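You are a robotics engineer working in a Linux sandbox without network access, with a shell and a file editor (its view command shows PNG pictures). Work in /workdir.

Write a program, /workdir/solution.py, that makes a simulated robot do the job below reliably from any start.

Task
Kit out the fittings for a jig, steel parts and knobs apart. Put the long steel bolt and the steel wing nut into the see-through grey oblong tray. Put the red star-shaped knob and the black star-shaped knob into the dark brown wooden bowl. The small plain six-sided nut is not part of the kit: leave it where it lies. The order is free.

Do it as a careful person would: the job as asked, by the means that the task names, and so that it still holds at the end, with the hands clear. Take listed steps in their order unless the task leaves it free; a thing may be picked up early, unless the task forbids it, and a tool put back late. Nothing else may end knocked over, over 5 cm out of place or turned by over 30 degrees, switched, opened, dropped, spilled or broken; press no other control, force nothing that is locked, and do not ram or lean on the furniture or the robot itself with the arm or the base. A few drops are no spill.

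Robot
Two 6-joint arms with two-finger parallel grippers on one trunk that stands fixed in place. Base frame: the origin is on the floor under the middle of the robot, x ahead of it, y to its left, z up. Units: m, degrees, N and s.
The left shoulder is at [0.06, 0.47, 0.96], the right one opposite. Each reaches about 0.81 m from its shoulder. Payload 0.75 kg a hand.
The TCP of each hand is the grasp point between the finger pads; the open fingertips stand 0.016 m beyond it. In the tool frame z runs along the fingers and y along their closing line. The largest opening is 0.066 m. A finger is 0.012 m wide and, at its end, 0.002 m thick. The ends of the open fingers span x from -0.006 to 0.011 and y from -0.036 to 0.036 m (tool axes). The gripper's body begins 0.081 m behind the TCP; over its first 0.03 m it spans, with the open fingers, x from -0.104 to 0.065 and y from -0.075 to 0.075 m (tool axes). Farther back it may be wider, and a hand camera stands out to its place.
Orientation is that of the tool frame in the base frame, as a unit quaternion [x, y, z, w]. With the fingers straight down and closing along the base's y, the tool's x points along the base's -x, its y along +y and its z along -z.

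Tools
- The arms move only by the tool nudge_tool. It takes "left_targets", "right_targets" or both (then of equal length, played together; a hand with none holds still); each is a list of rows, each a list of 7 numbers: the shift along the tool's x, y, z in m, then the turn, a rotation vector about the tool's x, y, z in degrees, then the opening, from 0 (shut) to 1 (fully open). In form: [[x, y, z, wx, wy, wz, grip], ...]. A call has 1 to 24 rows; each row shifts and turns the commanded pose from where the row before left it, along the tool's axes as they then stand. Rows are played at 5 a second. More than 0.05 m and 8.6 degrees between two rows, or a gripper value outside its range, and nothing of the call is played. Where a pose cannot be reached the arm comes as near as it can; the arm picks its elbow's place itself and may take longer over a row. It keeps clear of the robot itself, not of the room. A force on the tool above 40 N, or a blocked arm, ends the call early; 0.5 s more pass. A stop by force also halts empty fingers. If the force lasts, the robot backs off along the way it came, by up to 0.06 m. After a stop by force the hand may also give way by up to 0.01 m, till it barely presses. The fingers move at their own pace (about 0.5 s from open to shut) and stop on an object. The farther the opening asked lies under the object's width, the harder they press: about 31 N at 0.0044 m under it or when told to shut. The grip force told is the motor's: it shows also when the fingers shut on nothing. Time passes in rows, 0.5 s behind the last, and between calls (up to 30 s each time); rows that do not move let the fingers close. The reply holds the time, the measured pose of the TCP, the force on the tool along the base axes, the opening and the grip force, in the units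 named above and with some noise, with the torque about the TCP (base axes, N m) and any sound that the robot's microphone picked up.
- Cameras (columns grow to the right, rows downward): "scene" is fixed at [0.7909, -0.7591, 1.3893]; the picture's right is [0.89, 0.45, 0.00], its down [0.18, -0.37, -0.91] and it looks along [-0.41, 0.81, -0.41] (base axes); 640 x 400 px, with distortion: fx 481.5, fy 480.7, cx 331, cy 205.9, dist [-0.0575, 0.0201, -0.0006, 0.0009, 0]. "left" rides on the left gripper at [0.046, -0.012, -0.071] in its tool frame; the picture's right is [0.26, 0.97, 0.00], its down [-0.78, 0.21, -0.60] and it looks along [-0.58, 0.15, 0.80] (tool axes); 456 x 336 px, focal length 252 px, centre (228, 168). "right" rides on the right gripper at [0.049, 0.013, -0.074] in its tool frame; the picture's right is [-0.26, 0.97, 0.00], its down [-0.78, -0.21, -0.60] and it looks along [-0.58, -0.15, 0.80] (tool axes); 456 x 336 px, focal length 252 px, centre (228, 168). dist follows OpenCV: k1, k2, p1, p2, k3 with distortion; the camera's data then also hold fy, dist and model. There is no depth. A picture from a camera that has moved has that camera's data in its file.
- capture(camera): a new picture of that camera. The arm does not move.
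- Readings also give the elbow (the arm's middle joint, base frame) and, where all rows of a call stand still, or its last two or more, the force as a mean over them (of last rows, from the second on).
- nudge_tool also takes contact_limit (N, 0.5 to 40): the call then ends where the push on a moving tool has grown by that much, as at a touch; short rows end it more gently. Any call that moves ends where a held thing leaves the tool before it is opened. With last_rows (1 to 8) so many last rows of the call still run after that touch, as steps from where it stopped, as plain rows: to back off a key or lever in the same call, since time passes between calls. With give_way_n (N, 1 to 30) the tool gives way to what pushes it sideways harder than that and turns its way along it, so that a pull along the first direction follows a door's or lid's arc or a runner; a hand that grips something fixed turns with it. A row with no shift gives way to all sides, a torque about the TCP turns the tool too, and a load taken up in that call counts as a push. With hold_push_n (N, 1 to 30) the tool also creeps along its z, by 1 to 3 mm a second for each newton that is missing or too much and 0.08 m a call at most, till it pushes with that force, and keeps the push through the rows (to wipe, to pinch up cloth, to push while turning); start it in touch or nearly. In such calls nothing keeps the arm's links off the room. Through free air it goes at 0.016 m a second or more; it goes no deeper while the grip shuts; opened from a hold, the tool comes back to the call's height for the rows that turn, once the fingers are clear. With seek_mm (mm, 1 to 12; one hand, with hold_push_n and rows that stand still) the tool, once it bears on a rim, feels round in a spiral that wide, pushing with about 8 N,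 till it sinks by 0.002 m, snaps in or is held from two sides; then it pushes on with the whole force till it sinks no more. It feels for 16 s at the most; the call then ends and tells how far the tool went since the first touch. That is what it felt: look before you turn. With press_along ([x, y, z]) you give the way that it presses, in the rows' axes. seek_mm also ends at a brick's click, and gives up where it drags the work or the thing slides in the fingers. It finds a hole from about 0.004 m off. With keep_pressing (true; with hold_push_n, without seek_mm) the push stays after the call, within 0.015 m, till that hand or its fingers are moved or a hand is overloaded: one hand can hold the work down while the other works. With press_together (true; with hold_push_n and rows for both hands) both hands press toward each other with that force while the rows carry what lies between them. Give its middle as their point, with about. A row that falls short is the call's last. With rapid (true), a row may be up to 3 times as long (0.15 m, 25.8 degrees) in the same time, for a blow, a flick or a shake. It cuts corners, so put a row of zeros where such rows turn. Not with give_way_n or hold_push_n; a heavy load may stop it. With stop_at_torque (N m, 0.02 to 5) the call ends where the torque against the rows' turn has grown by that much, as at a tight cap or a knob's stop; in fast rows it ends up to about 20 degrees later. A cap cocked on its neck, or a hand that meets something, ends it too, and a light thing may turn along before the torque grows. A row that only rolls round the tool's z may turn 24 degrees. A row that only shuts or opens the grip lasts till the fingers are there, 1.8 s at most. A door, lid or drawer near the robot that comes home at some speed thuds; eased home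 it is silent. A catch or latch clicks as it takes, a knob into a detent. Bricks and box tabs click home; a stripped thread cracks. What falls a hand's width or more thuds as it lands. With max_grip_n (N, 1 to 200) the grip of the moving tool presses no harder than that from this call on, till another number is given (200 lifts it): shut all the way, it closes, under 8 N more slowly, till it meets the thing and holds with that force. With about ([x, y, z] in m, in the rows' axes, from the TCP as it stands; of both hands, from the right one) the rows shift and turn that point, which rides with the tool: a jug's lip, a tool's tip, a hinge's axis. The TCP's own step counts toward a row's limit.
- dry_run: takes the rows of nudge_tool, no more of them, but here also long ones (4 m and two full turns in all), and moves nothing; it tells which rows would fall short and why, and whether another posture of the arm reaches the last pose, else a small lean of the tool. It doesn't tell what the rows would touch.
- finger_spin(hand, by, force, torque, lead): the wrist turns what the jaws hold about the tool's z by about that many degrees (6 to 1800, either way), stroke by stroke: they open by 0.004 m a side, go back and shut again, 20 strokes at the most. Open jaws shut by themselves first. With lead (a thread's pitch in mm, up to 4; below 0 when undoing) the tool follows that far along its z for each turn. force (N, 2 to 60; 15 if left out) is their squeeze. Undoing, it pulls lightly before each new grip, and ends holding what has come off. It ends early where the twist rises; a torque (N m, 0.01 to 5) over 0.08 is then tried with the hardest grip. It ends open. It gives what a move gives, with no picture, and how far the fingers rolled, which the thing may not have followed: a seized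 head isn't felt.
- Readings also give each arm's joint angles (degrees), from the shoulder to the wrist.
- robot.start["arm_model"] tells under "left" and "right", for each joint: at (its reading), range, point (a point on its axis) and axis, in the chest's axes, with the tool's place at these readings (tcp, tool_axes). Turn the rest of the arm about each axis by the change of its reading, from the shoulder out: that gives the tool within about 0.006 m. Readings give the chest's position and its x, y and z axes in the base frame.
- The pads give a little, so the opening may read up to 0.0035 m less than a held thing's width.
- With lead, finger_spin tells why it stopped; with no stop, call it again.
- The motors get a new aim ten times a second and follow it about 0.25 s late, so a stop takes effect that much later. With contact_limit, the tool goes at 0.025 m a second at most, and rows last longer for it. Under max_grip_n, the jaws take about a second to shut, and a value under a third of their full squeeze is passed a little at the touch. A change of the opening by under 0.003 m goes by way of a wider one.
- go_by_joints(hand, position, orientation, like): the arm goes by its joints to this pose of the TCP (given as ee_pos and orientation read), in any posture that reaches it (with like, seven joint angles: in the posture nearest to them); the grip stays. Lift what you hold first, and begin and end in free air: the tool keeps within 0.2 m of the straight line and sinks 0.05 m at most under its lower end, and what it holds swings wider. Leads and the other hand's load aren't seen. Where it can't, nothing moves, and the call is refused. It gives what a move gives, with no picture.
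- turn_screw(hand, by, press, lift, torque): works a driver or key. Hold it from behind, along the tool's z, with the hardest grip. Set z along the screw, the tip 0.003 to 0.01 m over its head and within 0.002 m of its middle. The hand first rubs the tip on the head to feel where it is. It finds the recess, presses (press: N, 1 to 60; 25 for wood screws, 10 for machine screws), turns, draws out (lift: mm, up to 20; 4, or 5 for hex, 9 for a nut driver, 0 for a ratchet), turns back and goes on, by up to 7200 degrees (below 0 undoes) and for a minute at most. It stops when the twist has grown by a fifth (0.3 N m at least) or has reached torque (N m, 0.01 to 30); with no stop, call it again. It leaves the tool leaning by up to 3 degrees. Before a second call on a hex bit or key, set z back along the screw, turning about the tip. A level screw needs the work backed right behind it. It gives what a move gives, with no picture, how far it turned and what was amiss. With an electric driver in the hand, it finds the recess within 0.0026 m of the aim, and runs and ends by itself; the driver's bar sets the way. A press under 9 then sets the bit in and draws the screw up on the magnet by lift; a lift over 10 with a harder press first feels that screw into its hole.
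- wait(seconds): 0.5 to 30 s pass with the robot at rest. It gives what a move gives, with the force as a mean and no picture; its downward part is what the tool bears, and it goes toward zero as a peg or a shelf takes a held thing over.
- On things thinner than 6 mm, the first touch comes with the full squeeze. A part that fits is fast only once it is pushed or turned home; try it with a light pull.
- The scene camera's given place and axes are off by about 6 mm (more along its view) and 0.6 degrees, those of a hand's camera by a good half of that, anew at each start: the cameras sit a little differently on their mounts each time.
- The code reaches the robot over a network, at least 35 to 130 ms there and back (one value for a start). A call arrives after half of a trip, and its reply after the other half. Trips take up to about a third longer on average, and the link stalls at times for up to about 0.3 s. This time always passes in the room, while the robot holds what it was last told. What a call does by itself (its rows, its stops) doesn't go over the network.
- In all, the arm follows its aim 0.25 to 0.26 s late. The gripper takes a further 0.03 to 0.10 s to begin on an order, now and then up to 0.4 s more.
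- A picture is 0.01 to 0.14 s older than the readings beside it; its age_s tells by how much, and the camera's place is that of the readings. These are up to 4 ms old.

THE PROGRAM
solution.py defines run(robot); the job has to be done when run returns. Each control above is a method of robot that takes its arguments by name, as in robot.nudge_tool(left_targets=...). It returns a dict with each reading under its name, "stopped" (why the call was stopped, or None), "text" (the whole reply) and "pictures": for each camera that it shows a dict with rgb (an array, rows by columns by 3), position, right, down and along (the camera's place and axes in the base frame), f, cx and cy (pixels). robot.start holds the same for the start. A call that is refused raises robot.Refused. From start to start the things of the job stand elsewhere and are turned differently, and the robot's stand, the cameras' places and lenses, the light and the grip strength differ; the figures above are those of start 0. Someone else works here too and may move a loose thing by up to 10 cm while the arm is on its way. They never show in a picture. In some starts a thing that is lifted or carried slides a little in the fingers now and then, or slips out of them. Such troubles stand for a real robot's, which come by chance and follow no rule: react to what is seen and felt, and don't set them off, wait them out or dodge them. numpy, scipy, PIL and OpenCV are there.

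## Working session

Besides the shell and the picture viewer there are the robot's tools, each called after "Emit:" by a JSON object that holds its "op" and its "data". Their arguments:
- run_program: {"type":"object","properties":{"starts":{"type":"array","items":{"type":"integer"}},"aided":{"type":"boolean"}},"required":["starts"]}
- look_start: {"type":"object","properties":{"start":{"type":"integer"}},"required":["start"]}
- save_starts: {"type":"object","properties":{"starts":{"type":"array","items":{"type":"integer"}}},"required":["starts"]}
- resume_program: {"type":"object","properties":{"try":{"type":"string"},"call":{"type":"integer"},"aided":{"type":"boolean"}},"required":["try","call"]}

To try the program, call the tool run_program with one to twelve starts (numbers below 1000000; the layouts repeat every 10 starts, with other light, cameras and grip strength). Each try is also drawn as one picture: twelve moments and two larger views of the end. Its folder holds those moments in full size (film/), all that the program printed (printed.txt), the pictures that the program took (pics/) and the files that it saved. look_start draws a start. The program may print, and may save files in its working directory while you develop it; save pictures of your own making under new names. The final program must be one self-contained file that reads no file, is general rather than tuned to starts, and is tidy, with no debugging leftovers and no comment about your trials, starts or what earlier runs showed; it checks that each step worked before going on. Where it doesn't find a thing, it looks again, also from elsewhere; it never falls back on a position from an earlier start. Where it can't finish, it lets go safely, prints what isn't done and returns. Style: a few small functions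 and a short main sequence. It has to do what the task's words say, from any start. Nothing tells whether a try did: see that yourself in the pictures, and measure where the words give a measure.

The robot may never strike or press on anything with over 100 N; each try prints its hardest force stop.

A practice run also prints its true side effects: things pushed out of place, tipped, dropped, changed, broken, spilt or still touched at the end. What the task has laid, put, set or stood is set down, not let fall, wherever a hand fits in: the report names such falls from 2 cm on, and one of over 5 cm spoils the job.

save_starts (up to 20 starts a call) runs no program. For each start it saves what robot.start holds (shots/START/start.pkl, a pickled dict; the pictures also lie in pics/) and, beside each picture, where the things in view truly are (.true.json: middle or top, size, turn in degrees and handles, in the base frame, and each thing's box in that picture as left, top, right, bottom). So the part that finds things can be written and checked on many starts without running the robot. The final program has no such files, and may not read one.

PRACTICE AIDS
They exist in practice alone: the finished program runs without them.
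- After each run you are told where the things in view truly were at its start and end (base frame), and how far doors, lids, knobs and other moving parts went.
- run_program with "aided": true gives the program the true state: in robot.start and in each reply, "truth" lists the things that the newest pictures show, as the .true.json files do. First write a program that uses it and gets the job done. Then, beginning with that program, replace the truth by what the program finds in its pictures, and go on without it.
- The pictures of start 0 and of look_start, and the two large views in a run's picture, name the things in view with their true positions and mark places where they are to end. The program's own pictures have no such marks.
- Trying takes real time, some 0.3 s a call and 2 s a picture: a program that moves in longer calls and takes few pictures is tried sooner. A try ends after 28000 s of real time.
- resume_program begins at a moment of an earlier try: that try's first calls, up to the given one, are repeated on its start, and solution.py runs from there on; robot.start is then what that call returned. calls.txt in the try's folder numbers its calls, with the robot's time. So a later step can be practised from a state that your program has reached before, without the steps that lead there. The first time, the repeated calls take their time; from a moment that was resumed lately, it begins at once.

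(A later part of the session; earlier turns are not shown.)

Emit:
{"op": "run_program", "data": {"starts": [38,39,40,41,42,43,44,45,46,47]}}

```text
start 38: the program ran to its end; ended at 416 s after 228 calls; force stops 0; side effects: none; picture: runs/012_start38/film.png
truly, at the start (base frame, m): bolt middle [0.485, -0.358, 0.939], turned -124.0 degrees; clear parts tray middle [0.403, -0.12, 0.948], turned -120.0 degrees; wing nut middle [0.424, -0.275, 0.94], turned -156.0 degrees; star knob middle [0.368, 0.223, 0.95], turned -146.0 degrees; turned walnut bowl middle [0.533, 0.088, 0.957], turned 83.0 degrees; star knob middle [0.622, 0.282, 0.95], turned 10.0 degrees
truly, at the end (base frame, m): bolt middle [0.43, -0.139, 0.94], turned -141.0 degrees; clear parts tray middle [0.403, -0.12, 0.948], turned -120.0 degrees; wing nut middle [0.392, -0.104, 0.943], turned -132.0 degrees; star knob middle [0.543, 0.076, 0.956], turned -149.0 degrees; turned walnut bowl middle [0.533, 0.087, 0.957], turned 84.0 degrees; star knob middle [0.52, 0.105, 0.962], turned -11.0 degrees
truly, parts that move: end chest top drawer slides from 0 (shut) to 420 (open) mm: 0 at the start, 0 to 0 on the way, 0 at the end; end chest second drawer slides from 0 (shut) to 420 (open) mm: 0 at the start, 0 to 0 on the way, 0 at the end
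]
[206 374s]    go left err [-4.7 -3.5 -0.7] turn 1.0 D 0.558 F [-0.5, 2.9, -12.2] open 0.066 
[207 376s]    go left err [-0.7 -1.4  0.3] turn 0.5 D 0.558 F [1.9, -6.5, -0.1] open 0.066 
[208 378s]    go right err [-2.   1.7 -0.7] turn 1.3 D 0.573 F [-17.3, -15.8, -11.3] open 0.0659 
[209 380s]    go right err [ 0.3  0.7 -2.1] turn 0.3 D 0.573 F [20.0, 20.2, 10.1] open 0.0659 
[210 380s]   follow tray [-0.6 -0.6  0.4  0. ] 0.88/0.6
[210 380s]   inside bolt 0 [ 4.320e-01 -1.350e-01  3.877e+00  2.000e-03] 0.61/1.0 [array([1., 1., 0.])]
[211 384s]    go left err [0.5 0.6 2.2] turn 0.7 D 0.528 F [7.4, -14.5, 15.0] open 0.066 
[212 386s]    go left err [ 2.5 -2.7 -3.6] turn 0.8 D 0.528 F [-5.5, 13.6, -16.3] open 0.066 
[213 387s]    go right err [ 1.5 -0.1  0.1] turn 0.5 D 0.569 F [17.4, 20.0, 10.3] open 0.0659 
[214 389s]    go right err [-0.1 -0.9 -0.2] turn 0.4 D 0.569 F [18.4, 21.2, 10.6] open 0.0659 
[215 389s]   follow tray [-0.6  0.6  0.4  0. ] 0.83/0.8
[215 389s]   inside wing nut 0 [ 0.388 -0.103  0.823  0.002] 0.57/1.0 [array([-0.,  0.,  0.])]
[216 393s]    go right err [-3.1 -1.1 -6.1] turn 1.3 D 0.570 F [2.3, 2.7, -4.0] open 0.0659 
[217 394s]    go right err [ 0.3  1.1 -2. ] turn 0.3 D 0.570 F [-11.3, -13.8, -16.9] open 0.0659 
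[218 398s]    go left err [ 2.6 -9.8 -7.2] turn 1.2 D 0.572 F [-22.6, 18.6, -14.0] open 0.066 
[219 399s]    go left err [ 1.5 -0.3 -0.6] turn 0.3 D 0.572 F [23.2, -20.1, 11.6] open 0.066 
[220 399s]   follow bowl [ 0.  -0.5  0.   0. ] 0.78/0.9
[220 399s]   inside red knob 0 [0.539 0.076 0.    0.01 ] 0.80/1.0 [array([ 3., -3.,  0.])]
[221 403s]    go right err [ 0.1  0.3 -2.7] turn 0.6 D 0.576 F [-6.0, -9.8, -8.7] open 0.0659 
[222 404s]    go right err [-1.9 -0.7  2.2] turn 0.5 D 0.576 F [10.7, 17.9, 16.3] open 0.0659 
[223 406s]    go left err [-0.9  0.1 -0.4] turn 0.2 D 0.570 F [22.5, -18.4, 9.7] open 0.066 
[224 406s]   follow bowl [0.  0.5 0.  0. ] 0.76/0.9
[224 406s]   inside black knob 0 [0.513 0.11  0.    0.01 ] 0.82/1.0 [array([0., 1., 0.])]
[225 410s]    go right err [-2.6  0.2  5.7] turn 1.7 D 0.486 F [10.5, 8.9, 6.8] open 0.0659 
[226 411s]    go right err [ 1.2 -1.  -0.8] turn 0.6 D 0.486 F [11.1, 8.0, 10.1] open 0.0659 
[227 414s]    go left err [-3.9 -0.1  6.2] turn 1.2 D 0.489 F [12.7, -10.0, 9.5] open 0.066 
[228 416s]    go left err [1.  0.  2.3] turn 0.6 D 0.489 F [9.2, -8.6, 12.2] open 0.066 
The bolt is in the tray.
The wing nut is in the tray.
The red knob is in the bowl.
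The black knob is in the bowl.

start 39: the program ran to its end; ended at 368 s after 196 calls; force stops 0; side effects: none; picture: runs/012_start39/film.png
truly, at the start (base frame, m): bolt middle [0.615, -0.397, 0.939], turned 148.0 degrees; clear parts tray middle [0.526, -0.193, 0.947], turned 102.0 degrees; wing nut middle [0.523, -0.378, 0.94], turned 122.0 degrees; star knob middle [0.457, 0.187, 0.95], turned -79.0 degrees; turned walnut bowl middle [0.44, -0.01, 0.957], turned 112.0 degrees; star knob middle [0.624, 0.203, 0.95], turned 12.0 degrees; spare bar lamp middle [0.528, 0.767, 0.941], turned -172.0 degrees
truly, at the end (base frame, m): bolt middle [0.559, -0.188, 0.942], turned -152.0 degrees; clear parts tray middle [0.526, -0.193, 0.947], turned 102.0 degrees; wing nut middle [0.491, -0.202, 0.943], turned -147.0 degrees; star knob middle [0.449, -0.02, 0.956], turned -95.0 degrees; turned walnut bowl middle [0.44, -0.01, 0.957], turned 112.0 degrees; star knob middle [0.438, 0.017, 0.964], turned -5.0 degrees
truly, parts that move: end chest top drawer slides from 0 (shut) to 420 (open) mm: 0 at the start, 0 to 0 on the way, 0 at the end; end chest second drawer slides from 0 (shut) to 420 (open) mm: 0 at the start, 0 to 0 on the way, 0 at the end
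50e-01  3.666e+00  2.000e-03] 0.51/1.0 [array([1., 0., 0.])]
[175 328s]    go left err [ 1.6 -1.5 -2.8] turn 0.8 D 0.567 F [-9.6, 18.2, -16.9] open 0.0655 
[176 329s]    go left err [-0.6 -0.   2.1] turn 0.7 D 0.567 F [11.2, -19.0, 17.1] open 0.0655 
[177 331s]    go right err [ 1.4 -2.9 -1. ] turn 1.0 D 0.585 F [-22.7, -14.7, -12.5] open 0.0658 
[178 332s]    go right err [ 0.3 -0.1 -0.3] turn 0.3 D 0.585 F [-21.7, -14.6, -13.9] open 0.0658 
[179 332s]   follow tray [2.6 1.3 0.4 0. ] 0.93/1.0
[179 332s]   inside wing nut 0 [ 0.494 -0.203  0.575  0.002] 0.47/1.0 [array([ 0., -0.,  0.])]
[179 332s]   inside wing nut 0 [ 0.556 -0.194  0.548  0.002] 0.33/1.0 [array([63.,  8.,  0.])]
[180 338s]    go left err [3.2 5.3 9.1] turn 1.9 D 0.512 F [4.5, -9.3, 9.8] open 0.0655 
[181 339s]    go left err [ 2.1 -3.8 -5. ] turn 0.9 D 0.512 F [0.3, -0.1, 3.6] open 0.0655 
[182 340s]    go left err [-1.3  2.   4.6] turn 0.8 D 0.512 F [7.8, -7.6, 10.5] open 0.0655 
[183 342s]    go right err [-3.3  1.4  7.5] turn 1.3 D 0.584 F [0.6, -1.4, -1.1] open 0.0658 
[184 344s]    go right err [-3.3 -2.1  7.9] turn 0.3 D 0.584 F [-17.0, -18.2, -12.7] open 0.0658 
[185 345s]    go right err [0.4 0.4 3.1] turn 0.6 D 0.584 F [2.8, 3.2, 7.3] open 0.0658 
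[186 346s]    go right err [-0.2 -0.8 -1.4] turn 0.4 D 0.584 F [3.7, 4.1, 7.6] open 0.0658 
[187 346s]   follow bowl [-0.9 -5.5  0.   0. ] 0.84/1.0
[187 346s]   inside red knob 0 [ 0.448 -0.023  0.     0.01 ] 0.90/1.0 [array([ 0., -9.,  0.])]
[188 351s]    go left err [-1.1  3.4  4.2] turn 0.8 D 0.503 F [6.4, -10.7, 10.8] open 0.0655 
[189 352s]    go left err [ 3.2 -2.1 -6.8] turn 1.5 D 0.503 F [-1.5, 4.2, -3.1] open 0.0655 
[190 354s]    go right err [ 0.6  0.7 -0.9] turn 0.3 D 0.569 F [18.6, 22.0, 10.1] open 0.0658 
[191 354s]   follow bowl [-0.5  0.   0.   0. ] 0.83/0.9
[191 354s]   inside black knob 1 [0.438 0.006 5.287 0.01 ] 0.73/1.0 [array([-8., -3., 14.])]
[192 361s]    go right err [ 0.9 -7.9  2.2] turn 2.1 D 0.488 F [10.5, 8.1, 8.9] open 0.0658 
[193 362s]    go right err [ 3.7  0.2 -4.1] turn 0.8 D 0.488 F [-9.1, -7.7, -11.1] open 0.0658 
[194 363s]    go right err [-2.  -1.4  4.3] turn 0.5 D 0.488 F [2.5, 0.8, -6.5] open 0.0658 
[195 366s]    go left err [-2.3 10.8  9.1] turn 3.6 D 0.488 F [0.8, -1.3, 4.8] open 0.0655 
[196 368s]    go left err [-0.1 -0.3 -0.2] turn 0.3 D 0.488 F [-8.0, 8.0, -12.9] open 0.0655 
The bolt is in the tray.
The wing nut is in the tray.
The red knob is in the bowl.
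The black knob is in the bowl.

start 40: the program ran to its end; ended at 335 s after 185 calls; force stops 0; side effects: none; picture: runs/012_start40/film.png
truly, at the start (base frame, m): bolt middle [0.497, -0.342, 0.939], turned -45.0 degrees; clear parts tray middle [0.593, -0.165, 0.947], turned -107.0 degrees; wing nut middle [0.574, -0.279, 0.94], turned 99.0 degrees; star knob middle [0.459, 0.195, 0.95], turned -117.0 degrees; turned walnut bowl middle [0.522, 0.053, 0.957], turned -168.0 degrees; star knob middle [0.733, 0.203, 0.95], turned 113.0 degrees
truly, at the end (base frame, m): bolt middle [0.551, -0.158, 0.942], turned 50.0 degrees; clear parts tray middle [0.593, -0.165, 0.947], turned -107.0 degrees; wing nut middle [0.597, -0.164, 0.943], turned 9.0 degrees; star knob middle [0.527, 0.043, 0.956], turned -132.0 degrees; turned walnut bowl middle [0.522, 0.053, 0.957], turned -168.0 degrees; star knob middle [0.511, 0.077, 0.963], turned 77.0 degrees
])]
[164 282s]    go left err [ 2.  -5.  -0.7] turn 1.2 D 0.562 F [13.8, -18.0, 14.5] open 0.0659 
[165 283s]    go left err [-0.7  1.1 -6.8] turn 1.3 D 0.562 F [13.9, -17.2, 10.5] open 0.0659 
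[166 286s]    go right err [-0.4  3.8 -4.4] turn 0.9 D 0.565 F [-22.1, -12.9, -12.8] open 0.0655 
[167 287s]    go right err [1.7 1.6 0.1] turn 0.4 D 0.565 F [20.0, 14.1, 7.2] open 0.0655 
[168 287s]   follow tray [ 2.6  0.  -2.1  0. ] 0.93/0.9
[168 287s]   inside bolt 0 [ 0.545 -0.157  0.922  0.002] 0.56/1.0 [array([-1., -1.,  0.])]
[168 287s]   inside bolt 0 [ 0.584 -0.144  1.796  0.002] 0.28/1.0 [array([35., 12.,  0.])]
[169 299s]    go left err [-2.4  0.3 -3.5] turn 1.6 D 0.536 F [12.1, -16.8, 10.8] open 0.0659 
[170 300s]    go left err [-0.8 -0.1 -0.1] turn 0.5 D 0.536 F [10.4, -13.6, 5.2] open 0.0659 
[171 302s]    go right err [1.5 0.3 1.1] turn 0.4 D 0.567 F [-20.7, -11.7, -10.2] open 0.0655 
[172 302s]   follow tray [-3.2  0.6  2.9  0. ] 0.95/0.6
[172 302s]   inside wing nut 0 [ 0.594 -0.159  0.197  0.002] 0.63/1.0 [array([0., 0., 0.])]
[173 309s]    go right err [-1.4  0.1  4. ] turn 1.0 D 0.554 F [1.4, -1.9, -10.8] open 0.0655 
[174 310s]    go right err [-0.7  2.2  1.6] turn 0.8 D 0.554 F [10.2, 15.0, 16.8] open 0.0655 
[175 313s]    go left err [-0.1 -1.5  0.4] turn 1.5 D 0.578 F [-19.9, 16.1, -11.5] open 0.0659 
[176 314s]    go left err [ 1.9 -0.6  0.9] turn 0.5 D 0.578 F [19.3, -17.4, 9.4] open 0.0659 
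[177 314s]   follow bowl [0.  0.5 0.  0. ] 0.83/0.9
[177 314s]   inside red knob 1 [0.502 0.051 1.447 0.01 ] 0.72/0.7 [array([-18.,  -2.,  14.])]
[178 318s]    go right err [ 1.5  3.  -2.2] turn 0.5 D 0.562 F [-9.6, -15.4, -18.1] open 0.0655 
[179 319s]    go left err [ 0.9  0.5 -1.8] turn 0.6 D 0.563 F [20.5, -17.2, 9.4] open 0.0659 
[180 319s]   follow bowl [ 0.5 -0.5  0.   0. ] 0.81/0.9
[180 319s]   inside black knob 0 [0.516 0.074 0.    0.01 ] 0.82/1.0 [array([ 1., -1.,  0.])]
[181 328s]    go right err [ 2.5 -1.4  8.6] turn 0.8 D 0.487 F [11.0, 8.0, 9.1] open 0.0655 
[182 329s]    go right err [ 1.2 -0.2  0.5] turn 0.3 D 0.487 F [12.3, 6.1, 11.1] open 0.0655 
[183 332s]    go left err [-0.2 10.7  6.5] turn 3.8 D 0.489 F [10.8, -7.9, 7.3] open 0.0659 
[184 334s]    go left err [ 2.6 -2.5 -2.9] turn 0.7 D 0.489 F [-9.2, 7.7, -11.0] open 0.0659 
[185 335s]    go left err [-0.5 -0.7  2.7] turn 0.5 D 0.489 F [10.8, -8.1, 7.9] open 0.0659 
The bolt is in the tray.
The wing nut is in the tray.
The red knob is in the bowl.
The black knob is in the bowl.

start 41: the simulator could not run this start; take another

start 42: the simulator could not run this start; take another

start 43: the program ran to its end; ended at 330 s after 188 calls; force stops 0; side effects: none; picture: runs/012_start43/film.png
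truly, at the start (base frame, m): bolt middle [0.528, -0.238, 0.939], turned -156.0 degrees; clear parts tray middle [0.556, -0.057, 0.947], turned 89.0 degrees; wing nut middle [0.62, -0.184, 0.94], turned 125.0 degrees; star knob middle [0.518, 0.282, 0.95], turned 180.0 degrees; turned walnut bowl middle [0.509, 0.131, 0.957], turned 159.0 degrees; star knob middle [0.683, 0.197, 0.95], turned 94.0 degrees
truly, at the end (base frame, m): bolt middle [0.521, -0.046, 0.942], turned -159.0 degrees; clear parts tray middle [0.555, -0.056, 0.947], turned 89.0 degrees; wing nut middle [0.593, -0.046, 0.943], turned 177.0 degrees; star knob middle [0.51, 0.123, 0.956], turned 170.0 degrees; turned walnut bowl middle [0.509, 0.131, 0.957], turned 159.0 degrees; star knob middle [0.488, 0.142, 0.968], turned 84.0 degrees
truly, parts that move: narrow chest top drawer slides from 0 (shut) to 420 (open) mm: 0 at the start, 0 to 0 on the way, 0 at the end
]
[166 274s]    go left err [-6.  -2.1  5.4] turn 0.4 D 0.548 F [9.2, -9.0, 9.1] open 0.0659 
[167 275s]    go left err [-2.2 -0.8 -0.4] turn 0.2 D 0.548 F [5.2, -7.8, 10.8] open 0.0659 
[168 278s]    go right err [ 6.3  9.4 -5.7] turn 0.5 D 0.580 F [-22.6, -21.9, -13.7] open 0.066 
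[169 280s]    go right err [ 2.9  2.1 -2. ] turn 0.2 D 0.580 F [25.6, 24.7, 12.5] open 0.066 
[170 280s]   follow tray [ 3.2 -1.3 -1.8  0. ] 0.93/0.9
[170 280s]   inside bolt 0 [ 5.300e-01 -4.300e-02  3.541e+00  2.000e-03] 0.59/1.0 [array([1., 1., 0.])]
[171 292s]    go left err [ 1.8 -0.6 -3.9] turn 1.0 D 0.579 F [-14.9, 16.7, -20.4] open 0.0659 
[172 293s]    go left err [1.8 0.1 0.6] turn 0.5 D 0.579 F [17.9, -17.9, 19.6] open 0.0659 
[173 295s]    go right err [ 1.9 -4.  -0.7] turn 0.7 D 0.568 F [24.6, 21.2, 9.2] open 0.066 
[174 296s]    go right err [-0.7  1.7  0.3] turn 0.4 D 0.568 F [-5.4, -5.4, -3.4] open 0.066 
[175 296s]   follow tray [-3.9  1.3  1.8  0. ] 0.94/0.4
[175 296s]   inside wing nut 0 [ 0.597 -0.046  0.     0.002] 0.70/1.0 [array([0., 0., 0.])]
[176 304s]    go right err [-10.5   1.   16. ] turn 2.0 D 0.585 F [-7.2, -13.2, -18.1] open 0.066 
[177 306s]    go right err [-2.6 -2.3  8.2] turn 1.4 D 0.585 F [13.0, 23.8, 22.5] open 0.066 
[178 307s]    go right err [-1.1 -5.9  3.9] turn 0.4 D 0.585 F [3.9, 5.8, 10.9] open 0.066 
[179 310s]    go left err [ 3.2 -5.5 -1.8] turn 0.4 D 0.559 F [-6.5, 4.2, -0.6] open 0.0659 
[180 310s]   follow bowl [-0.5 -0.5  0.   0. ] 0.82/0.9
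[180 310s]   inside red knob 1 [0.508 0.125 2.368 0.01 ] 0.67/1.0 [array([-4., -1., 14.])]
[181 316s]    go right err [ 0.2  1.  -3.7] turn 0.8 D 0.585 F [-11.2, -20.3, -22.1] open 0.066 
[182 317s]    go right err [-0.7  1.6 -3. ] turn 0.5 D 0.585 F [1.2, 1.1, -9.0] open 0.066 
[183 318s]    go left err [0.  0.9 1.9] turn 0.2 D 0.571 F [-20.3, 15.4, -14.2] open 0.0659 
[184 318s]   follow bowl [0.9 0.5 0.  0. ] 0.82/1.0
[184 318s]   inside black knob 0 [0.495 0.138 0.    0.01 ] 0.84/1.0 [array([-0., -0.,  0.])]
[185 324s]    go right err [ 6.1 -3.6  2. ] turn 2.3 D 0.486 F [10.9, 9.4, 10.1] open 0.066 
[186 326s]    go right err [-0.4 -0.6 -0.4] turn 0.5 D 0.486 F [12.5, 7.1, 9.5] open 0.066 
[187 328s]    go left err [ 5.6  0.7 12.8] turn 1.1 D 0.488 F [10.9, -9.1, 10.4] open 0.0659 
[188 330s]    go left err [ 0.1 -0.5 -1. ] turn 0.4 D 0.488 F [12.8, -7.2, 12.1] open 0.0659 
The bolt is in the tray.
The wing nut is in the tray.
The red knob is in the bowl.
The black knob is in the bowl.

start 44: the program ran to its end; ended at 320 s after 175 calls; force stops 0; side effects: none; picture: runs/012_start44/film.png
truly, at the start (base frame, m): bolt middle [0.411, -0.401, 0.939], turned -48.0 degrees; clear parts tray middle [0.453, -0.252, 0.947], turned -153.0 degrees; wing nut middle [0.612, -0.248, 0.94], turned 146.0 degrees; star knob middle [0.369, 0.185, 0.95], turned -131.0 degrees; turned walnut bowl middle [0.406, -0.033, 0.957], turned -17.0 degrees; star knob middle [0.504, 0.178, 0.95], turned 10.0 degrees; spare bar lamp middle [0.528, 0.667, 0.941], turned -172.0 degrees; nut middle [0.607, -0.1, 0.934], turned 180.0 degrees
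truly, at the end (base frame, m): bolt middle [0.465, -0.287, 0.942], turned 24.0 degrees; clear parts tray middle [0.452, -0.253, 0.947], turned -153.0 degrees; wing nut middle [0.451, -0.231, 0.943], turned -150.0 degrees; star knob middle [0.411, -0.042, 0.956], turned -136.0 degrees; turned walnut bowl middle [0.406, -0.033, 0.957], turned -17.0 degrees; star knob middle [0.398, -0.013, 0.967], turned -8.0 degrees; nut middle [0.607, -0.1, 0.934], turned 180.0 degrees
truly, parts that move: end chest top drawer slides from 0 (shut) to 420 (open) mm: 0 at the start, 0 to 0 on the way, 0 at the end; end chest second drawer slides from 0 (shut) to 420 (open) mm: 0 at the start, 0 to 0 on the way, 0 at the end
1, 21.2, -11.4] open 0.0662 
[154 264s]   follow bowl [0. 0. 0. 0.] 0.81/0.9
[154 264s]   inside black knob 0 [ 0.395 -0.027  0.     0.01 ] 0.85/1.0 [array([ 13., -13.,  10.])]
[155 269s]    go left err [-2.4 -2.6 -4. ] turn 1.0 D 0.560 F [0.5, 0.5, -6.3] open 0.0662 
[156 270s]    go left err [-0.  -0.5 -0.5] turn 0.4 D 0.560 F [9.5, -23.9, 13.5] open 0.0662 
[157 273s]    go right err [-11.7   2.2  -0.3] turn 1.8 D 0.520 F [-17.6, -8.4, -10.5] open 0.0658 
[158 275s]    go right err [ 0.4  0.9 -0.3] turn 0.1 D 0.520 F [-15.3, -7.0, -7.5] open 0.0658 
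[159 275s]   follow tray [ 0.  -2.6  1.4  0. ] 0.96/0.8
[159 275s]   inside bolt 0 [ 0.45  -0.296  0.424  0.002] 0.45/1.0 [array([-0., -0.,  0.])]
[160 281s]    go left err [ 0.3  0.7 -0.1] turn 0.4 D 0.570 F [-1.4, 1.2, -10.6] open 0.0662 
[161 283s]    go right err [ 2.3 -2.7 -0.6] turn 0.3 D 0.533 F [-17.8, -12.6, -11.8] open 0.0658 
[162 283s]   follow tray [ 0.   1.9 -1.1  0. ] 0.97/0.9
[162 283s]   inside wing nut 0 [ 0.44  -0.238  0.448  0.002] 0.40/1.0 [array([0., 0., 0.])]
[163 288s]    go left err [1.5 3.5 6.7] turn 1.8 D 0.511 F [4.9, -11.8, 12.8] open 0.0662 
[164 290s]    go left err [ 1.8 -2.2 -3.6] turn 0.8 D 0.511 F [-4.6, 10.6, -15.0] open 0.0662 
[165 293s]    go right err [ 6.4 -0.1 -4.2] turn 0.4 D 0.568 F [-15.6, -20.5, -11.2] open 0.0658 
[166 293s]   follow bowl [-0.5 -3.6  0.   0. ] 0.82/0.8
[166 293s]   inside red knob 0 [ 0.406 -0.056  0.     0.01 ] 0.66/0.8 [array([  3., -13.,   0.])]
[167 302s]    go left err [-1.7  1.1  7.5] turn 1.2 D 0.503 F [6.2, -11.1, 11.0] open 0.0662 
[168 303s]    go left err [ 1.9 -2.1 -4.4] turn 0.7 D 0.503 F [0.6, -0.5, 8.1] open 0.0662 
[169 305s]    go right err [ 2.5 -0.   0.1] turn 0.6 D 0.575 F [-17.4, -24.0, -13.4] open 0.0658 
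[170 306s]    go right err [0.4 0.4 0.3] turn 0.1 D 0.575 F [-16.3, -22.9, -14.5] open 0.0658 
[171 306s]   follow bowl [0.  0.5 0.  0. ] 0.85/0.9
[171 306s]   inside black knob 0 [ 0.392 -0.019  0.     0.01 ] 0.77/1.0 [array([-3.,  8.,  0.])]
[172 314s]    go right err [-2.7  3.1 13.7] turn 3.6 D 0.487 F [11.3, 10.5, 10.0] open 0.0658 
[173 315s]    go right err [ 2.2 -0.4 -2.6] turn 0.5 D 0.487 F [-0.1, 1.6, 7.9] open 0.0658 
[174 318s]    go left err [ 2.7  1.8 -0.5] turn 0.7 D 0.489 F [0.8, -1.5, 5.7] open 0.0662 
[175 320s]    go left err [-0.1  1.1  2.8] turn 1.0 D 0.489 F [12.8, -6.6, 10.9] open 0.0662 
The bolt is in the tray.
The wing nut is in the tray.
The red knob is in the bowl.
The black knob is in the bowl.

start 45: the program ran to its end; ended at 348 s after 180 calls; force stops 0; side effects: none; picture: runs/012_start45/film.png
truly, at the start (base frame, m): bolt middle [0.474, -0.334, 0.939], turned -48.0 degrees; clear parts tray middle [0.519, -0.082, 0.948], turned 93.0 degrees; wing nut middle [0.544, -0.295, 0.94], turned 58.0 degrees; star knob middle [0.553, 0.295, 0.95], turned -166.0 degrees; turned walnut bowl middle [0.488, 0.073, 0.957], turned -99.0 degrees; star knob middle [0.631, 0.297, 0.95], turned 116.0 degrees
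truly, at the end (base frame, m): bolt middle [0.473, -0.088, 0.942], turned 21.0 degrees; clear parts tray middle [0.519, -0.082, 0.948], turned 93.0 degrees; wing nut middle [0.535, -0.081, 0.943], turned 39.0 degrees; star knob middle [0.497, 0.069, 0.956], turned -172.0 degrees; turned walnut bowl middle [0.488, 0.073, 0.957], turned -99.0 degrees; star knob middle [0.468, 0.091, 0.963], turned 103.0 degrees
truly, parts that move: end chest top drawer slides from 0 (shut) to 420 (open) mm: 0 at the start, 0 to 0 on the way, 0 at the end; end chest second drawer slides from 0 (shut) to 420 (open) mm: 0 at the start, 0 to 0 on the way, 0 at the end
, 24.])]
[160 295s]    go left err [-1.  -6.2  0.1] turn 0.7 D 0.548 F [-0.1, 1.7, -10.9] open 0.0654 
[161 296s]    go left err [-2.2 -1.6  0.4] turn 0.5 D 0.548 F [9.8, -17.0, 16.1] open 0.0654 
[162 299s]    go right err [ 3.8  5.  -4. ] turn 1.0 D 0.579 F [-21.7, -19.1, -15.6] open 0.0658 
[163 300s]    go right err [1.5 0.3 1.3] turn 0.6 D 0.579 F [21.3, 19.6, 12.5] open 0.0658 
[164 300s]   follow tray [-1.3 -1.3 -2.1  0. ] 0.93/0.9
[164 300s]   inside bolt 0 [ 0.469 -0.094  0.373  0.002] 0.57/1.0 [array([-1., -0.,  0.])]
[164 300s]   inside bolt 0 [ 0.557 -0.068  1.346  0.002] 0.44/1.0 [array([84., 28.,  0.])]
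[165 313s]    go left err [ 1.6 -0.6  0.4] turn 0.2 D 0.570 F [-13.0, 15.3, -21.2] open 0.0654 
[166 315s]    go right err [ 0.7 -1.   1.1] turn 0.3 D 0.569 F [22.7, 19.3, 11.1] open 0.0658 
[167 315s]   follow tray [0.6 0.  1.4 0. ] 0.95/0.5
[167 315s]   inside wing nut 0 [ 0.573 -0.085  1.62   0.002] 0.63/1.0 [array([35.,  1.,  0.])]
[167 315s]   inside wing nut 0 [ 0.537 -0.085  0.674  0.002] 0.60/1.0 [array([-1.,  0.,  0.])]
[168 323s]    go right err [-6.1  2.5 -1.7] turn 0.4 D 0.556 F [-1.2, -2.4, -10.7] open 0.0658 
[169 326s]    go left err [ 3.8 -2.3 -3.5] turn 0.8 D 0.579 F [-21.8, 19.9, -14.5] open 0.0654 
[170 327s]    go left err [ 1.6 -1.  -2.2] turn 0.4 D 0.579 F [23.4, -21.6, 13.1] open 0.0654 
[171 327s]   follow bowl [-0.5  0.   0.   0. ] 0.83/0.8
[171 327s]   inside red knob 1 [0.495 0.069 2.618 0.01 ] 0.76/1.0 [array([-2.,  2., 14.])]
[172 332s]    go right err [ 1.1  2.8 -4.4] turn 0.5 D 0.569 F [-8.9, -15.3, -19.7] open 0.0658 
[173 334s]    go left err [ 0.1 -2.6  0.9] turn 0.7 D 0.582 F [1.1, 0.0, -9.1] open 0.0654 
[174 335s]    go left err [-1.  -0.8 -0.3] turn 0.3 D 0.582 F [4.7, -5.4, -1.9] open 0.0654 
[175 335s]   follow bowl [0.5 0.  0.  0. ] 0.83/1.0
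[175 335s]   inside black knob 1 [0.469 0.094 2.393 0.01 ] 0.36/0.9 [array([0., 0., 0.])]
[176 341s]    go right err [-0.9 -6.7  6.9] turn 1.9 D 0.491 F [11.1, 8.5, 9.7] open 0.0658 
[177 342s]    go right err [ 3.2 -0.8 -4.8] turn 1.1 D 0.491 F [-10.4, -7.5, -11.5] open 0.0658 
[178 343s]    go right err [-0.3 -0.8  4.7] turn 0.8 D 0.491 F [0.6, 0.6, -9.0] open 0.0658 
[179 346s]    go left err [-0.4 -0.3  6.6] turn 1.7 D 0.486 F [11.8, -9.2, 9.4] open 0.0654 
[180 348s]    go left err [ 1.   1.  -0.7] turn 0.3 D 0.486 F [12.5, -7.1, 11.6] open 0.0654 
The bolt is in the tray.
The wing nut is in the tray.
The red knob is in the bowl.
The black knob is in the bowl.

start 46: the program ran to its end; ended at 2169 s after 946 calls; force stops 19, the hardest at 40 N; side effects: none; picture: runs/012_start46/film.png
truly, at the start (base frame, m): bolt middle [0.369, -0.3, 0.939], turned -121.0 degrees; clear parts tray middle [0.404, -0.151, 0.948], turned -58.0 degrees; wing nut middle [0.566, -0.245, 0.94], turned -49.0 degrees; star knob middle [0.375, 0.218, 0.95], turned -40.0 degrees; turned walnut bowl middle [0.379, 0.03, 0.957], turned -180.0 degrees; star knob middle [0.479, 0.15, 0.95], turned 14.0 degrees; nut middle [0.559, -0.05, 0.934], turned -180.0 degrees
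truly, at the end (base frame, m): bolt middle [0.374, -0.171, 0.942], turned -140.0 degrees; clear parts tray middle [0.404, -0.151, 0.948], turned -58.0 degrees; wing nut middle [0.433, -0.135, 0.943], turned 39.0 degrees; star knob middle [0.393, 0.027, 0.956], turned -29.0 degrees; turned walnut bowl middle [0.378, 0.03, 0.957], turned 179.0 degrees; star knob middle [0.364, 0.049, 0.965], turned 18.0 degrees; nut middle [0.559, -0.05, 0.934], turned -180.0 degrees
truly, parts that move: end chest top drawer slides from 0 (shut) to 420 (open) mm: 0 at the start, 0 to 0 on the way, 0 at the end
.9, -2.0] open 0.064 
[922 2106s]    go left err [65.4 89.7 17.4] turn 8.2 D 0.574 F [2.5, 26.6, -1.2] open 0.064 
[923 2107s]    go left err [65.4 89.6 17.4] turn 8.2 D 0.574 F [3.0, 26.0, -1.4] open 0.064 
[924 2108s]    go left err [65.5 89.6 17.4] turn 8.2 D 0.574 F [3.1, 25.4, -0.2] open 0.064 
[925 2109s]    go left err [65.6 89.4 17.1] turn 8.2 D 0.574 F [4.5, 23.9, -0.4] open 0.064 
[926 2110s]    go left err [65.6 89.3 17.1] turn 8.2 D 0.574 F [3.7, 24.0, -0.4] open 0.064 
[927 2112s]    go right err [-124.8  316.4  -15.4] turn 36.5 D 0.561 F [-12.6, -15.6, -9.4] open 0.0658 stopped in row 6 (right hand): the force on the tool passed its limit at 40 N (the readings are from after the stop) (hand on the other arm); the commanded pose is now the measured one
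[928 2114s]    go right err [-133.8  306.1  -23.5] turn 34.8 D 0.561 F [-6.7, -9.2, -5.5] open 0.0658 stopped in row 7 (right hand): the force on the tool passed its limit at 40 N (the readings are from after the stop) (hand on the other arm); the commanded pose is now the measured one
[931 2128s]    go right err [-0.8  0.2 -0.3] turn 1.8 D 0.561 F [-23.4, -5.4, -13.2] open 0.0657 
[932 2130s]    go right err [ 0.3 -0.8  0.5] turn 0.2 D 0.561 F [-24.0, -7.6, -15.0] open 0.0657 
[934 2138s]    go left err [-33.1 -38.6  13.5] turn 5.7 D 0.574 F [-16.5, 28.9, -13.4] open 0.0658 
[935 2139s]    go left err [-0.4  1.3 -6. ] turn 0.9 D 0.574 F [19.8, -28.0, 11.1] open 0.0658 
[936 2140s]    go left err [ 0.1  1.  -1.6] turn 0.4 D 0.574 F [1.0, 1.2, -8.1] open 0.0658 
[937 2143s]    go right err [-3.8 -1.7 18.6] turn 3.3 D 0.572 F [-26.2, 1.9, -13.5] open 0.0657 
[938 2144s]    go right err [-0.  -1.8 -0.4] turn 0.5 D 0.572 F [-26.7, -0.9, -13.2] open 0.0657 
[940 2152s]    go right err [-5.3  3.8 10.4] turn 1.4 D 0.582 F [-25.0, -17.3, -16.0] open 0.0657 
[941 2154s]    go right err [ 0.9  0.8 -2.4] turn 0.2 D 0.582 F [28.0, 18.7, 12.5] open 0.0657 
black knob: the black knob is nowhere to be seen
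[943 2162s]    go right err [-3.2  3.2  6.8] turn 2.7 D 0.490 F [12.7, 8.7, 9.5] open 0.0657 
[944 2164s]    go right err [ 1.5  2.2 -3. ] turn 0.4 D 0.490 F [-7.9, -4.6, -7.5] open 0.0657 
[945 2167s]    go left err [-7.6  0.6  2.3] turn 3.0 D 0.486 F [10.9, -8.9, 8.6] open 0.0658 
[946 2169s]    go left err [ 2.9  1.2 -1.9] turn 0.7 D 0.486 F [-9.4, 8.9, -13.1] open 0.0658 
The bolt is in the tray.
The wing nut is in the tray.
The red knob is in the bowl.
NOT DONE: the black knob was not seen in the bowl.

start 47: the program ran to its end; ended at 355 s after 187 calls; force stops 0; side effects: none; picture: runs/012_start47/film.png
truly, at the start (base frame, m): bolt middle [0.455, -0.292, 0.939], turned 153.0 degrees; clear parts tray middle [0.448, -0.049, 0.947], turned 170.0 degrees; wing nut middle [0.6, -0.167, 0.94], turned 7.0 degrees; star knob middle [0.512, 0.36, 0.95], turned -39.0 degrees; turned walnut bowl middle [0.506, 0.142, 0.957], turned 94.0 degrees; star knob middle [0.745, 0.245, 0.95], turned -25.0 degrees
truly, at the end (base frame, m): bolt middle [0.44, -0.081, 0.942], turned -135.0 degrees; clear parts tray middle [0.444, -0.046, 0.947], turned 169.0 degrees; wing nut middle [0.461, -0.012, 0.943], turned 31.0 degrees; star knob middle [0.518, 0.132, 0.956], turned -60.0 degrees; turned walnut bowl middle [0.506, 0.142, 0.957], turned 93.0 degrees; star knob middle [0.481, 0.142, 0.965], turned -72.0 degrees; end chest top drawer middle [0.514, -0.38, 0.785], slid to 0.0 (shut 0.0, open 0.42)
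truly, parts that move: end chest top drawer slides from 0 (shut) to 420 (open) mm: 0 at the start, 0 to 0 on the way, 0 at the end; end chest second drawer slides from 0 (shut) to 420 (open) mm: 0 at the start, 0 to 0 on the way, 0 at the end; end chest third drawer slides from 0 (shut) to 420 (open) mm: 0 at the start, 0 to 0 on the way, 0 at the end
0659 
[165 299s]    go right err [-0.1  7.5 -3.4] turn 1.0 D 0.562 F [-15.1, -17.7, -10.4] open 0.0656 
[166 301s]    go right err [1.3 0.2 0.2] turn 0.7 D 0.562 F [17.0, 19.6, 9.0] open 0.0656 
[167 302s]    go right err [ 1.  -1.1 -1.2] turn 0.4 D 0.562 F [-15.3, -17.7, -11.8] open 0.0656 
[168 302s]   follow tray [0.  2.6 1.1 0. ] 0.95/0.8
[168 302s]   inside bolt 0 [ 4.40e-01 -7.80e-02  3.94e+00  2.00e-03] 0.53/1.0 [array([-1.,  0.,  0.])]
[169 314s]    go left err [ 0.3 -0.5  5.9] turn 1.4 D 0.508 F [7.1, -12.2, 15.2] open 0.0659 
[170 315s]    go left err [ 1.5 -2.2 -1.9] turn 0.3 D 0.508 F [0.2, -1.0, 7.9] open 0.0659 
[171 317s]    go right err [ 2.   1.8 -1.3] turn 0.6 D 0.559 F [2.1, 0.7, 5.5] open 0.0656 
[172 318s]    go right err [ 0.4  2.  -1.6] turn 0.2 D 0.559 F [18.0, 20.7, 9.0] open 0.0656 
[173 318s]   follow tray [ 0.  -1.3 -0.7  0. ] 0.96/0.5
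[173 318s]   inside wing nut 0 [ 0.458 -0.014  0.547  0.002] 0.53/1.0 [array([0., 0., 0.])]
[174 326s]    go right err [-3.7 -0.7  3.6] turn 1.2 D 0.541 F [9.9, 14.5, 11.2] open 0.0656 
[175 328s]    go right err [-0.3  2.3 -8.6] turn 1.0 D 0.541 F [-8.0, -11.4, -11.6] open 0.0656 
[176 329s]    go right err [ 0.4  0.8 -0. ] turn 0.3 D 0.541 F [-1.7, 0.1, -10.3] open 0.0656 
[177 332s]    go left err [ 3.4 -4.  -4.8] turn 0.9 D 0.582 F [-24.9, 18.0, -14.5] open 0.0659 
[178 333s]    go left err [ 1.6 -0.1 -2.8] turn 0.6 D 0.582 F [21.5, -14.8, 6.9] open 0.0659 
[179 333s]   follow bowl [0. 0. 0. 0.] 0.78/0.8
[179 333s]   inside red knob 1 [0.508 0.139 3.217 0.01 ] 0.67/1.0 [array([-3.,  4., 14.])]
[180 341s]    go right err [1.9 0.6 0.1] turn 0.3 D 0.584 F [-11.3, -18.2, -21.2] open 0.0656 
[181 343s]    go left err [-1.6  0.4  2.2] turn 0.3 D 0.563 F [22.3, -17.6, 11.4] open 0.0659 
[182 343s]   follow bowl [-0.5 -0.5  0.   0. ] 0.82/1.0
[182 343s]   inside black knob 0 [0.484 0.14  0.    0.01 ] 0.57/1.0 [array([-1.,  1.,  0.])]
[183 348s]    go right err [-0.9 -2.5 13.1] turn 1.0 D 0.488 F [11.1, 8.8, 9.5] open 0.0656 
[184 350s]    go right err [1.4 1.4 0.5] turn 0.8 D 0.488 F [10.1, 8.2, 10.3] open 0.0656 
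[185 351s]    go right err [-1.  -0.4 -1.1] turn 0.8 D 0.488 F [-4.4, -2.6, -3.7] open 0.0656 
[186 354s]    go left err [-4.8  2.3  5. ] turn 0.8 D 0.487 F [11.4, -9.5, 9.1] open 0.0659 
[187 355s]    go left err [ 2.  -0.9 -3.6] turn 0.3 D 0.487 F [0.2, -2.0, 8.3] open 0.0659 
The bolt is in the tray.
The wing nut is in the tray.
The red knob is in the bowl.
The black knob is in the bowl.
```

```bash
cd /workdir; ls runs | grep 012; ls -la runs/012_start41 runs/012_start42 2>&1 | head -20; df -h . | tail -1; free -m; grep -v "    go " runs/012_start46/printed.txt | cut -c1-170 | sed -n '/gripped black/,$p' | head -60
```

```text
012_start38
012_start39
012_start40
012_start41
012_start42
012_start43
012_start44
012_start45
012_start46
012_start47
runs/012_start41:
total 88
drwxr-xr-x  4 agent agent  4096 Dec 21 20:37 .
drwxr-xr-x 53 agent agent  4096 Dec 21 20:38 ..
drwxr-xr-x  2 agent agent 12288 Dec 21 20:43 .link
drwxr-xr-x  2 agent agent  4096 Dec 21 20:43 pics
-rw-r--r--  1 agent agent 11374 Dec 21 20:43 printed.txt
-rw-r--r--  1 agent agent 49563 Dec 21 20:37 solution.py

runs/012_start42:
total 80
drwxr-xr-x  4 agent agent  4096 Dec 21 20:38 .
drwxr-xr-x 53 agent agent  4096 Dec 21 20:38 ..
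drwxr-xr-x  2 agent agent  4096 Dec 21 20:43 .link
drwxr-xr-x  2 agent agent  4096 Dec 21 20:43 pics
-rw-r--r--  1 agent agent  9165 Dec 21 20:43 printed.txt
-rw-r--r--  1 agent agent 49563 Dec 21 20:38 solution.py
/dev/vda        252G  4.0G   78G   5% /
               total        used        free      shared  buff/cache   available
Mem:            3987         247        3842          13          42        3739
Swap:              0           0           0
[148 258s]  gripped black knob 0.0067 20.9 at [ 3.1 -1.   7. ]
[148 258s]  release cost 21.6 tilt 24 load [-0.017  0.024  0.035] bottom 0.018 D 0.476 back 0.000 wide 0.001
[153 272s]   follow bowl [ 1.8 -0.9  0.   0. ] 0.74/1.0
[157 277s]   follow bowl [ 0.9 12.3  0.   0. ] 0.69/0.8
[166 292s]   follow bowl [-0.5 -0.5  0.   0. ] 0.85/0.9
[166 292s]   inside black knob 1 [0.359 0.056 2.12  0.01 ] 0.22/0.9 [array([-6.,  1., 24.])]
black knob: it is not seen in the bowl
[173 306s]   cand black knob 1 [0.371 0.052 1.569 0.   ] 0.38/2.0
[176 312s]   cand black knob 1 [0.369 0.054 1.869 0.   ] 0.33/3.0
[176 312s]   inside black knob 1 [0.361 0.056 2.168 0.01 ] 0.24/2.9 []
[180 319s]   cand black knob 1 [0.363 0.054 2.17  0.   ] 0.36/1.0
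[186 332s]   cand black knob 1 [0.37  0.053 1.645 0.   ] 0.41/3.0
[186 332s]   inside black knob 1 [0.362 0.057 2.193 0.01 ] 0.30/2.9 []
[191 342s]   cand black knob 1 [0.363 0.054 2.144 0.   ] 0.31/0.9
[195 349s]   cand black knob 1 [0.363 0.054 2.144 0.   ] 0.31/0.9
[198 357s]   cand black knob 1 [0.363 0.051 2.393 0.   ] 0.45/1.6
[198 357s]   inside black knob 1 [0.362 0.057 2.319 0.01 ] 0.39/1.8 []
[203 367s]   follow bowl [-0.5  0.5  0.   0. ] 0.85/1.0
[203 367s]   inside black knob 1 [0.359 0.055 2.144 0.01 ] 0.20/0.9 [array([-3., -2.,  0.])]
black knob: it is not seen in the bowl
[215 389s]   inside black knob 1 [0.362 0.058 2.145 0.01 ] 0.25/3.0 []
[226 410s]   cand black knob 1 [0.37  0.054 1.795 0.   ] 0.33/3.0
[226 410s]   inside black knob 1 [0.363 0.058 2.094 0.01 ] 0.24/2.9 []
[238 434s]   cand black knob 1 [0.363 0.053 2.319 0.   ] 0.44/1.5
[238 434s]   inside black knob 1 [0.363 0.059 2.243 0.01 ] 0.35/1.9 []
[243 443s]   follow bowl [ 0.  -0.5  0.   0. ] 0.85/1.0
[243 443s]   inside black knob 1 [0.356 0.074 2.318 0.01 ] 0.31/0.3 [array([-7., 15.,  0.])]
black knob: it is not seen in the bowl
[248 451s]   cand black knob 1 [0.369 0.057 1.97  0.   ] 0.35/1.0
[256 466s]   inside black knob 1 [0.364 0.059 2.043 0.01 ] 0.27/3.0 []
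[263 479s]   cand black knob 0 [0.365 0.062 0.    0.   ] 0.33/1.1
[266 485s]   inside black knob 1 [0.363 0.057 2.119 0.01 ] 0.27/2.9 []
[276 507s]   cand black knob 1 [0.363 0.053 2.244 0.   ] 0.36/1.6
[276 507s]   inside black knob 1 [0.362 0.059 2.094 0.01 ] 0.27/1.9 []
black knob: the left arm was stopped: stopped in row 13 (left hand): the force on the tool passed its limit at 40 N (the readings are from after the stop) (hand on the ot
[363 703s]   inside black knob 1 [0.362 0.057 2.193 0.01 ] 0.24/3.0 []
[370 718s]   cand black knob 1 [0.37  0.051 1.569 0.   ] 0.34/2.0
[373 725s]   cand black knob 1 [0.37  0.054 1.795 0.   ] 0.30/3.0
[373 725s]   inside black knob 1 [0.362 0.057 2.194 0.01 ] 0.24/2.9 []
[378 735s]   cand black knob 1 [0.363 0.053 2.219 0.   ] 0.30/0.9
[381 742s]   cand black knob 1 [0.363 0.053 2.219 0.   ] 0.30/0.9
[384 749s]   cand black knob 1 [0.363 0.052 2.344 0.   ] 0.39/1.5
[384 749s]   inside black knob 1 [0.363 0.059 2.243 0.01 ] 0.38/1.4 []
[389 760s]   cand black knob 0 [0.372 0.063 0.    0.   ] 0.78/0.3
[392 766s]   cand black knob 0 [0.372 0.063 0.    0.   ] 0.78/0.3
[396 775s]   cand black knob 0 [0.372 0.063 0.    0.   ] 0.78/0.3
[396 775s]   inside black knob 0 [0.372 0.055 0.    0.01 ] 0.78/0.3 []
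black knob: the left arm was stopped: stopped in row 19 (left hand): the force on the tool passed its limit at 40 N (the readings are from after the stop) (hand on the ot
[470 951s]   inside black knob 1 [0.363 0.058 2.195 0.01 ] 0.24/3.0 []
[481 977s]   inside black knob 1 [0.363 0.058 2.094 0.01 ] 0.24/2.9 []
[485 987s]   cand black knob 1 [0.363 0.053 2.194 0.   ] 0.33/0.9
[488 994s]   cand black knob 1 [0.363 0.053 2.194 0.   ] 0.33/0.9
[491 1002s]   cand black knob 1 [0.363 0.052 2.268 0.   ] 0.43/1.6
[491 1002s]   inside black knob 1 [0.364 0.059 2.169 0.01 ] 0.40/1.6 []
[496 1012s]   cand black knob 0 [0.371 0.065 0.    0.   ] 0.83/0.2
[499 1019s]   cand black knob 0 [0.371 0.065 0.    0.   ] 0.83/0.2
[502 1026s]   cand black knob 0 [0.371 0.065 0.    0.   ] 0.83/0.2
[502 1026s]   inside black knob 0 [0.371 0.056 0.    0.01 ] 0.82/0.2 []
black knob: the left arm was stopped: stopped in row 12 (left hand): the force on the tool passed its limit at 40 N (the readings are from after the stop) (hand on the ot
[577 1205s]   inside black knob 1 [0.364 0.058 2.119 0.01 ] 0.25/3.0 []
```

```bash
cd /workdir && grep -n "stopped in" runs/012_start46/printed.txt | cut -c1-260; grep -c . runs/012_start46/printed.txt
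```

```text
322:[348 673s]    go left err [ 62.9 114.3  13.6] turn 7.7 D 0.574 F [18.1, -17.4, 14.5] open 0.0658 stopped in row 16 (left hand): the force on the tool passed its limit at 40 N (the readings are from after the stop) (hand on the other arm); the commanded pos
323:[349 676s]    go left err [ 70.6 107.1  18.5] turn 8.9 D 0.574 F [3.4, -3.3, 1.3] open 0.0658 stopped in row 9 (left hand): the force on the tool passed its limit at 40 N (the readings are from after the stop) (hand on the other arm); the commanded pose is
324:[350 679s]    go left err [ 74.2 103.2  18.2] turn 9.7 D 0.574 F [-11.2, 11.2, -8.9] open 0.0658 stopped in row 13 (left hand): the force on the tool passed its limit at 40 N (the readings are from after the stop) (hand on the other arm); the commanded pos
325:black knob: the left arm was stopped: stopped in row 13 (left hand): the force on the tool passed its limit at 40 N (the readings are from after the stop) (hand on the other arm); the commanded pose is now the measured one
417:[457 920s]    go left err [ 66.  117.8   5.7] turn 8.3 D 0.574 F [18.5, -16.3, 11.0] open 0.0658 stopped in row 16 (left hand): the force on the tool passed its limit at 40 N (the readings are from after the stop) (hand on the other arm); the commanded pos
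418:[458 922s]    go left err [ 70.5 105.2  18.3] turn 8.5 D 0.574 F [8.1, -8.6, 4.5] open 0.0658 stopped in row 9 (left hand): the force on the tool passed its limit at 40 N (the readings are from after the stop) (hand on the other arm); the commanded pose is
419:[459 927s]    go left err [71.6 87.1 19.2] turn 9.1 D 0.574 F [-15.5, 14.3, -11.6] open 0.0651 stopped in row 19 (left hand): the force on the tool passed its limit at 40 N (the readings are from after the stop) (hand on the other arm); the commanded pose 
420:black knob: the left arm was stopped: stopped in row 19 (left hand): the force on the tool passed its limit at 40 N (the readings are from after the stop) (hand on the other arm); the commanded pose is now the measured one
506:[562 1172s]    go left err [6.810e+01 1.195e+02 1.000e-01] turn 8.4 D 0.574 F [18.6, -16.5, 12.0] open 0.0624 stopped in row 15 (left hand): the force on the tool passed its limit at 40 N (the readings are from after the stop) (hand on the other arm); the 
507:[563 1175s]    go left err [ 73.1 116.6   7.8] turn 9.8 D 0.574 F [-6.9, 6.1, -4.6] open 0.0662 stopped in row 8 (left hand): the force on the tool passed its limit at 40 N (the readings are from after the stop) (hand on the other arm); the commanded pose 
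508:[564 1178s]    go left err [ 77.  109.   13.4] turn 10.2 D 0.574 F [-7.0, 7.4, -4.8] open 0.0662 stopped in row 12 (left hand): the force on the tool passed its limit at 40 N (the readings are from after the stop) (hand on the other arm); the commanded pos
509:black knob: the left arm was stopped: stopped in row 12 (left hand): the force on the tool passed its limit at 40 N (the readings are from after the stop) (hand on the other arm); the commanded pose is now the measured one
592:[660 1415s]    go right err [-0.4 -2.5  6. ] turn 0.5 D 0.576 F [-8.7, -12.8, -7.4] open 0.0658 stopped in row 2 (right hand): the force on the tool passed its limit at 40 N (the readings are from after the stop) (hand on the other arm); the commanded pose
602:[673 1449s]    go left err [ 59.9 112.4  15. ] turn 7.6 D 0.574 F [10.0, -9.9, 5.3] open 0.0663 stopped in row 15 (left hand): the force on the tool passed its limit at 40 N (the readings are from after the stop) (hand on the other arm); the commanded pose
603:[674 1452s]    go left err [ 69.5 101.7  18.5] turn 8.8 D 0.574 F [10.8, -10.8, 7.9] open 0.0648 stopped in row 9 (left hand): the force on the tool passed its limit at 40 N (the readings are from after the stop) (hand on the other arm); the commanded pose
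604:[675 1455s]    go left err [73.7 95.5 19.3] turn 9.4 D 0.574 F [4.7, -3.9, 2.0] open 0.0638 stopped in row 14 (left hand): the force on the tool passed its limit at 40 N (the readings are from after the stop) (hand on the other arm); the commanded pose is 
605:black knob: the left arm was stopped: stopped in row 14 (left hand): the force on the tool passed its limit at 40 N (the readings are from after the stop) (hand on the other arm); the commanded pose is now the measured one
695:[782 1746s]    go left err [ 67.3 122.5  -3. ] turn 8.6 D 0.574 F [17.9, -14.7, 10.5] open 0.0653 stopped in row 15 (left hand): the force on the tool passed its limit at 40 N (the readings are from after the stop) (hand on the other arm); the commanded po
696:[783 1749s]    go left err [ 72.7 115.    4.8] turn 9.3 D 0.574 F [-5.5, 4.9, -4.2] open 0.0661 stopped in row 8 (left hand): the force on the tool passed its limit at 40 N (the readings are from after the stop) (hand on the other arm); the commanded pose 
697:[784 1752s]    go left err [ 76.5 109.8  10.2] turn 10.0 D 0.574 F [-3.0, 3.1, -2.9] open 0.0661 stopped in row 12 (left hand): the force on the tool passed its limit at 40 N (the readings are from after the stop) (hand on the other arm); the commanded pos
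698:black knob: the left arm was stopped: stopped in row 12 (left hand): the force on the tool passed its limit at 40 N (the readings are from after the stop) (hand on the other arm); the commanded pose is now the measured one
809:[911 2092s]    go left err [ 57.8 101.3  13.9] turn 7.3 D 0.574 F [-11.6, 10.9, -9.0] open 0.0663 stopped in row 16 (left hand): the force on the tool passed its limit at 40 N (the readings are from after the stop) (hand on the other arm); the commanded po
825:[927 2112s]    go right err [-124.8  316.4  -15.4] turn 36.5 D 0.561 F [-12.6, -15.6, -9.4] open 0.0658 stopped in row 6 (right hand): the force on the tool passed its limit at 40 N (the readings are from after the stop) (hand on the other arm); the comman
826:[928 2114s]    go right err [-133.8  306.1  -23.5] turn 34.8 D 0.561 F [-6.7, -9.2, -5.5] open 0.0658 stopped in row 7 (right hand): the force on the tool passed its limit at 40 N (the readings are from after the stop) (hand on the other arm); the commande
844
```

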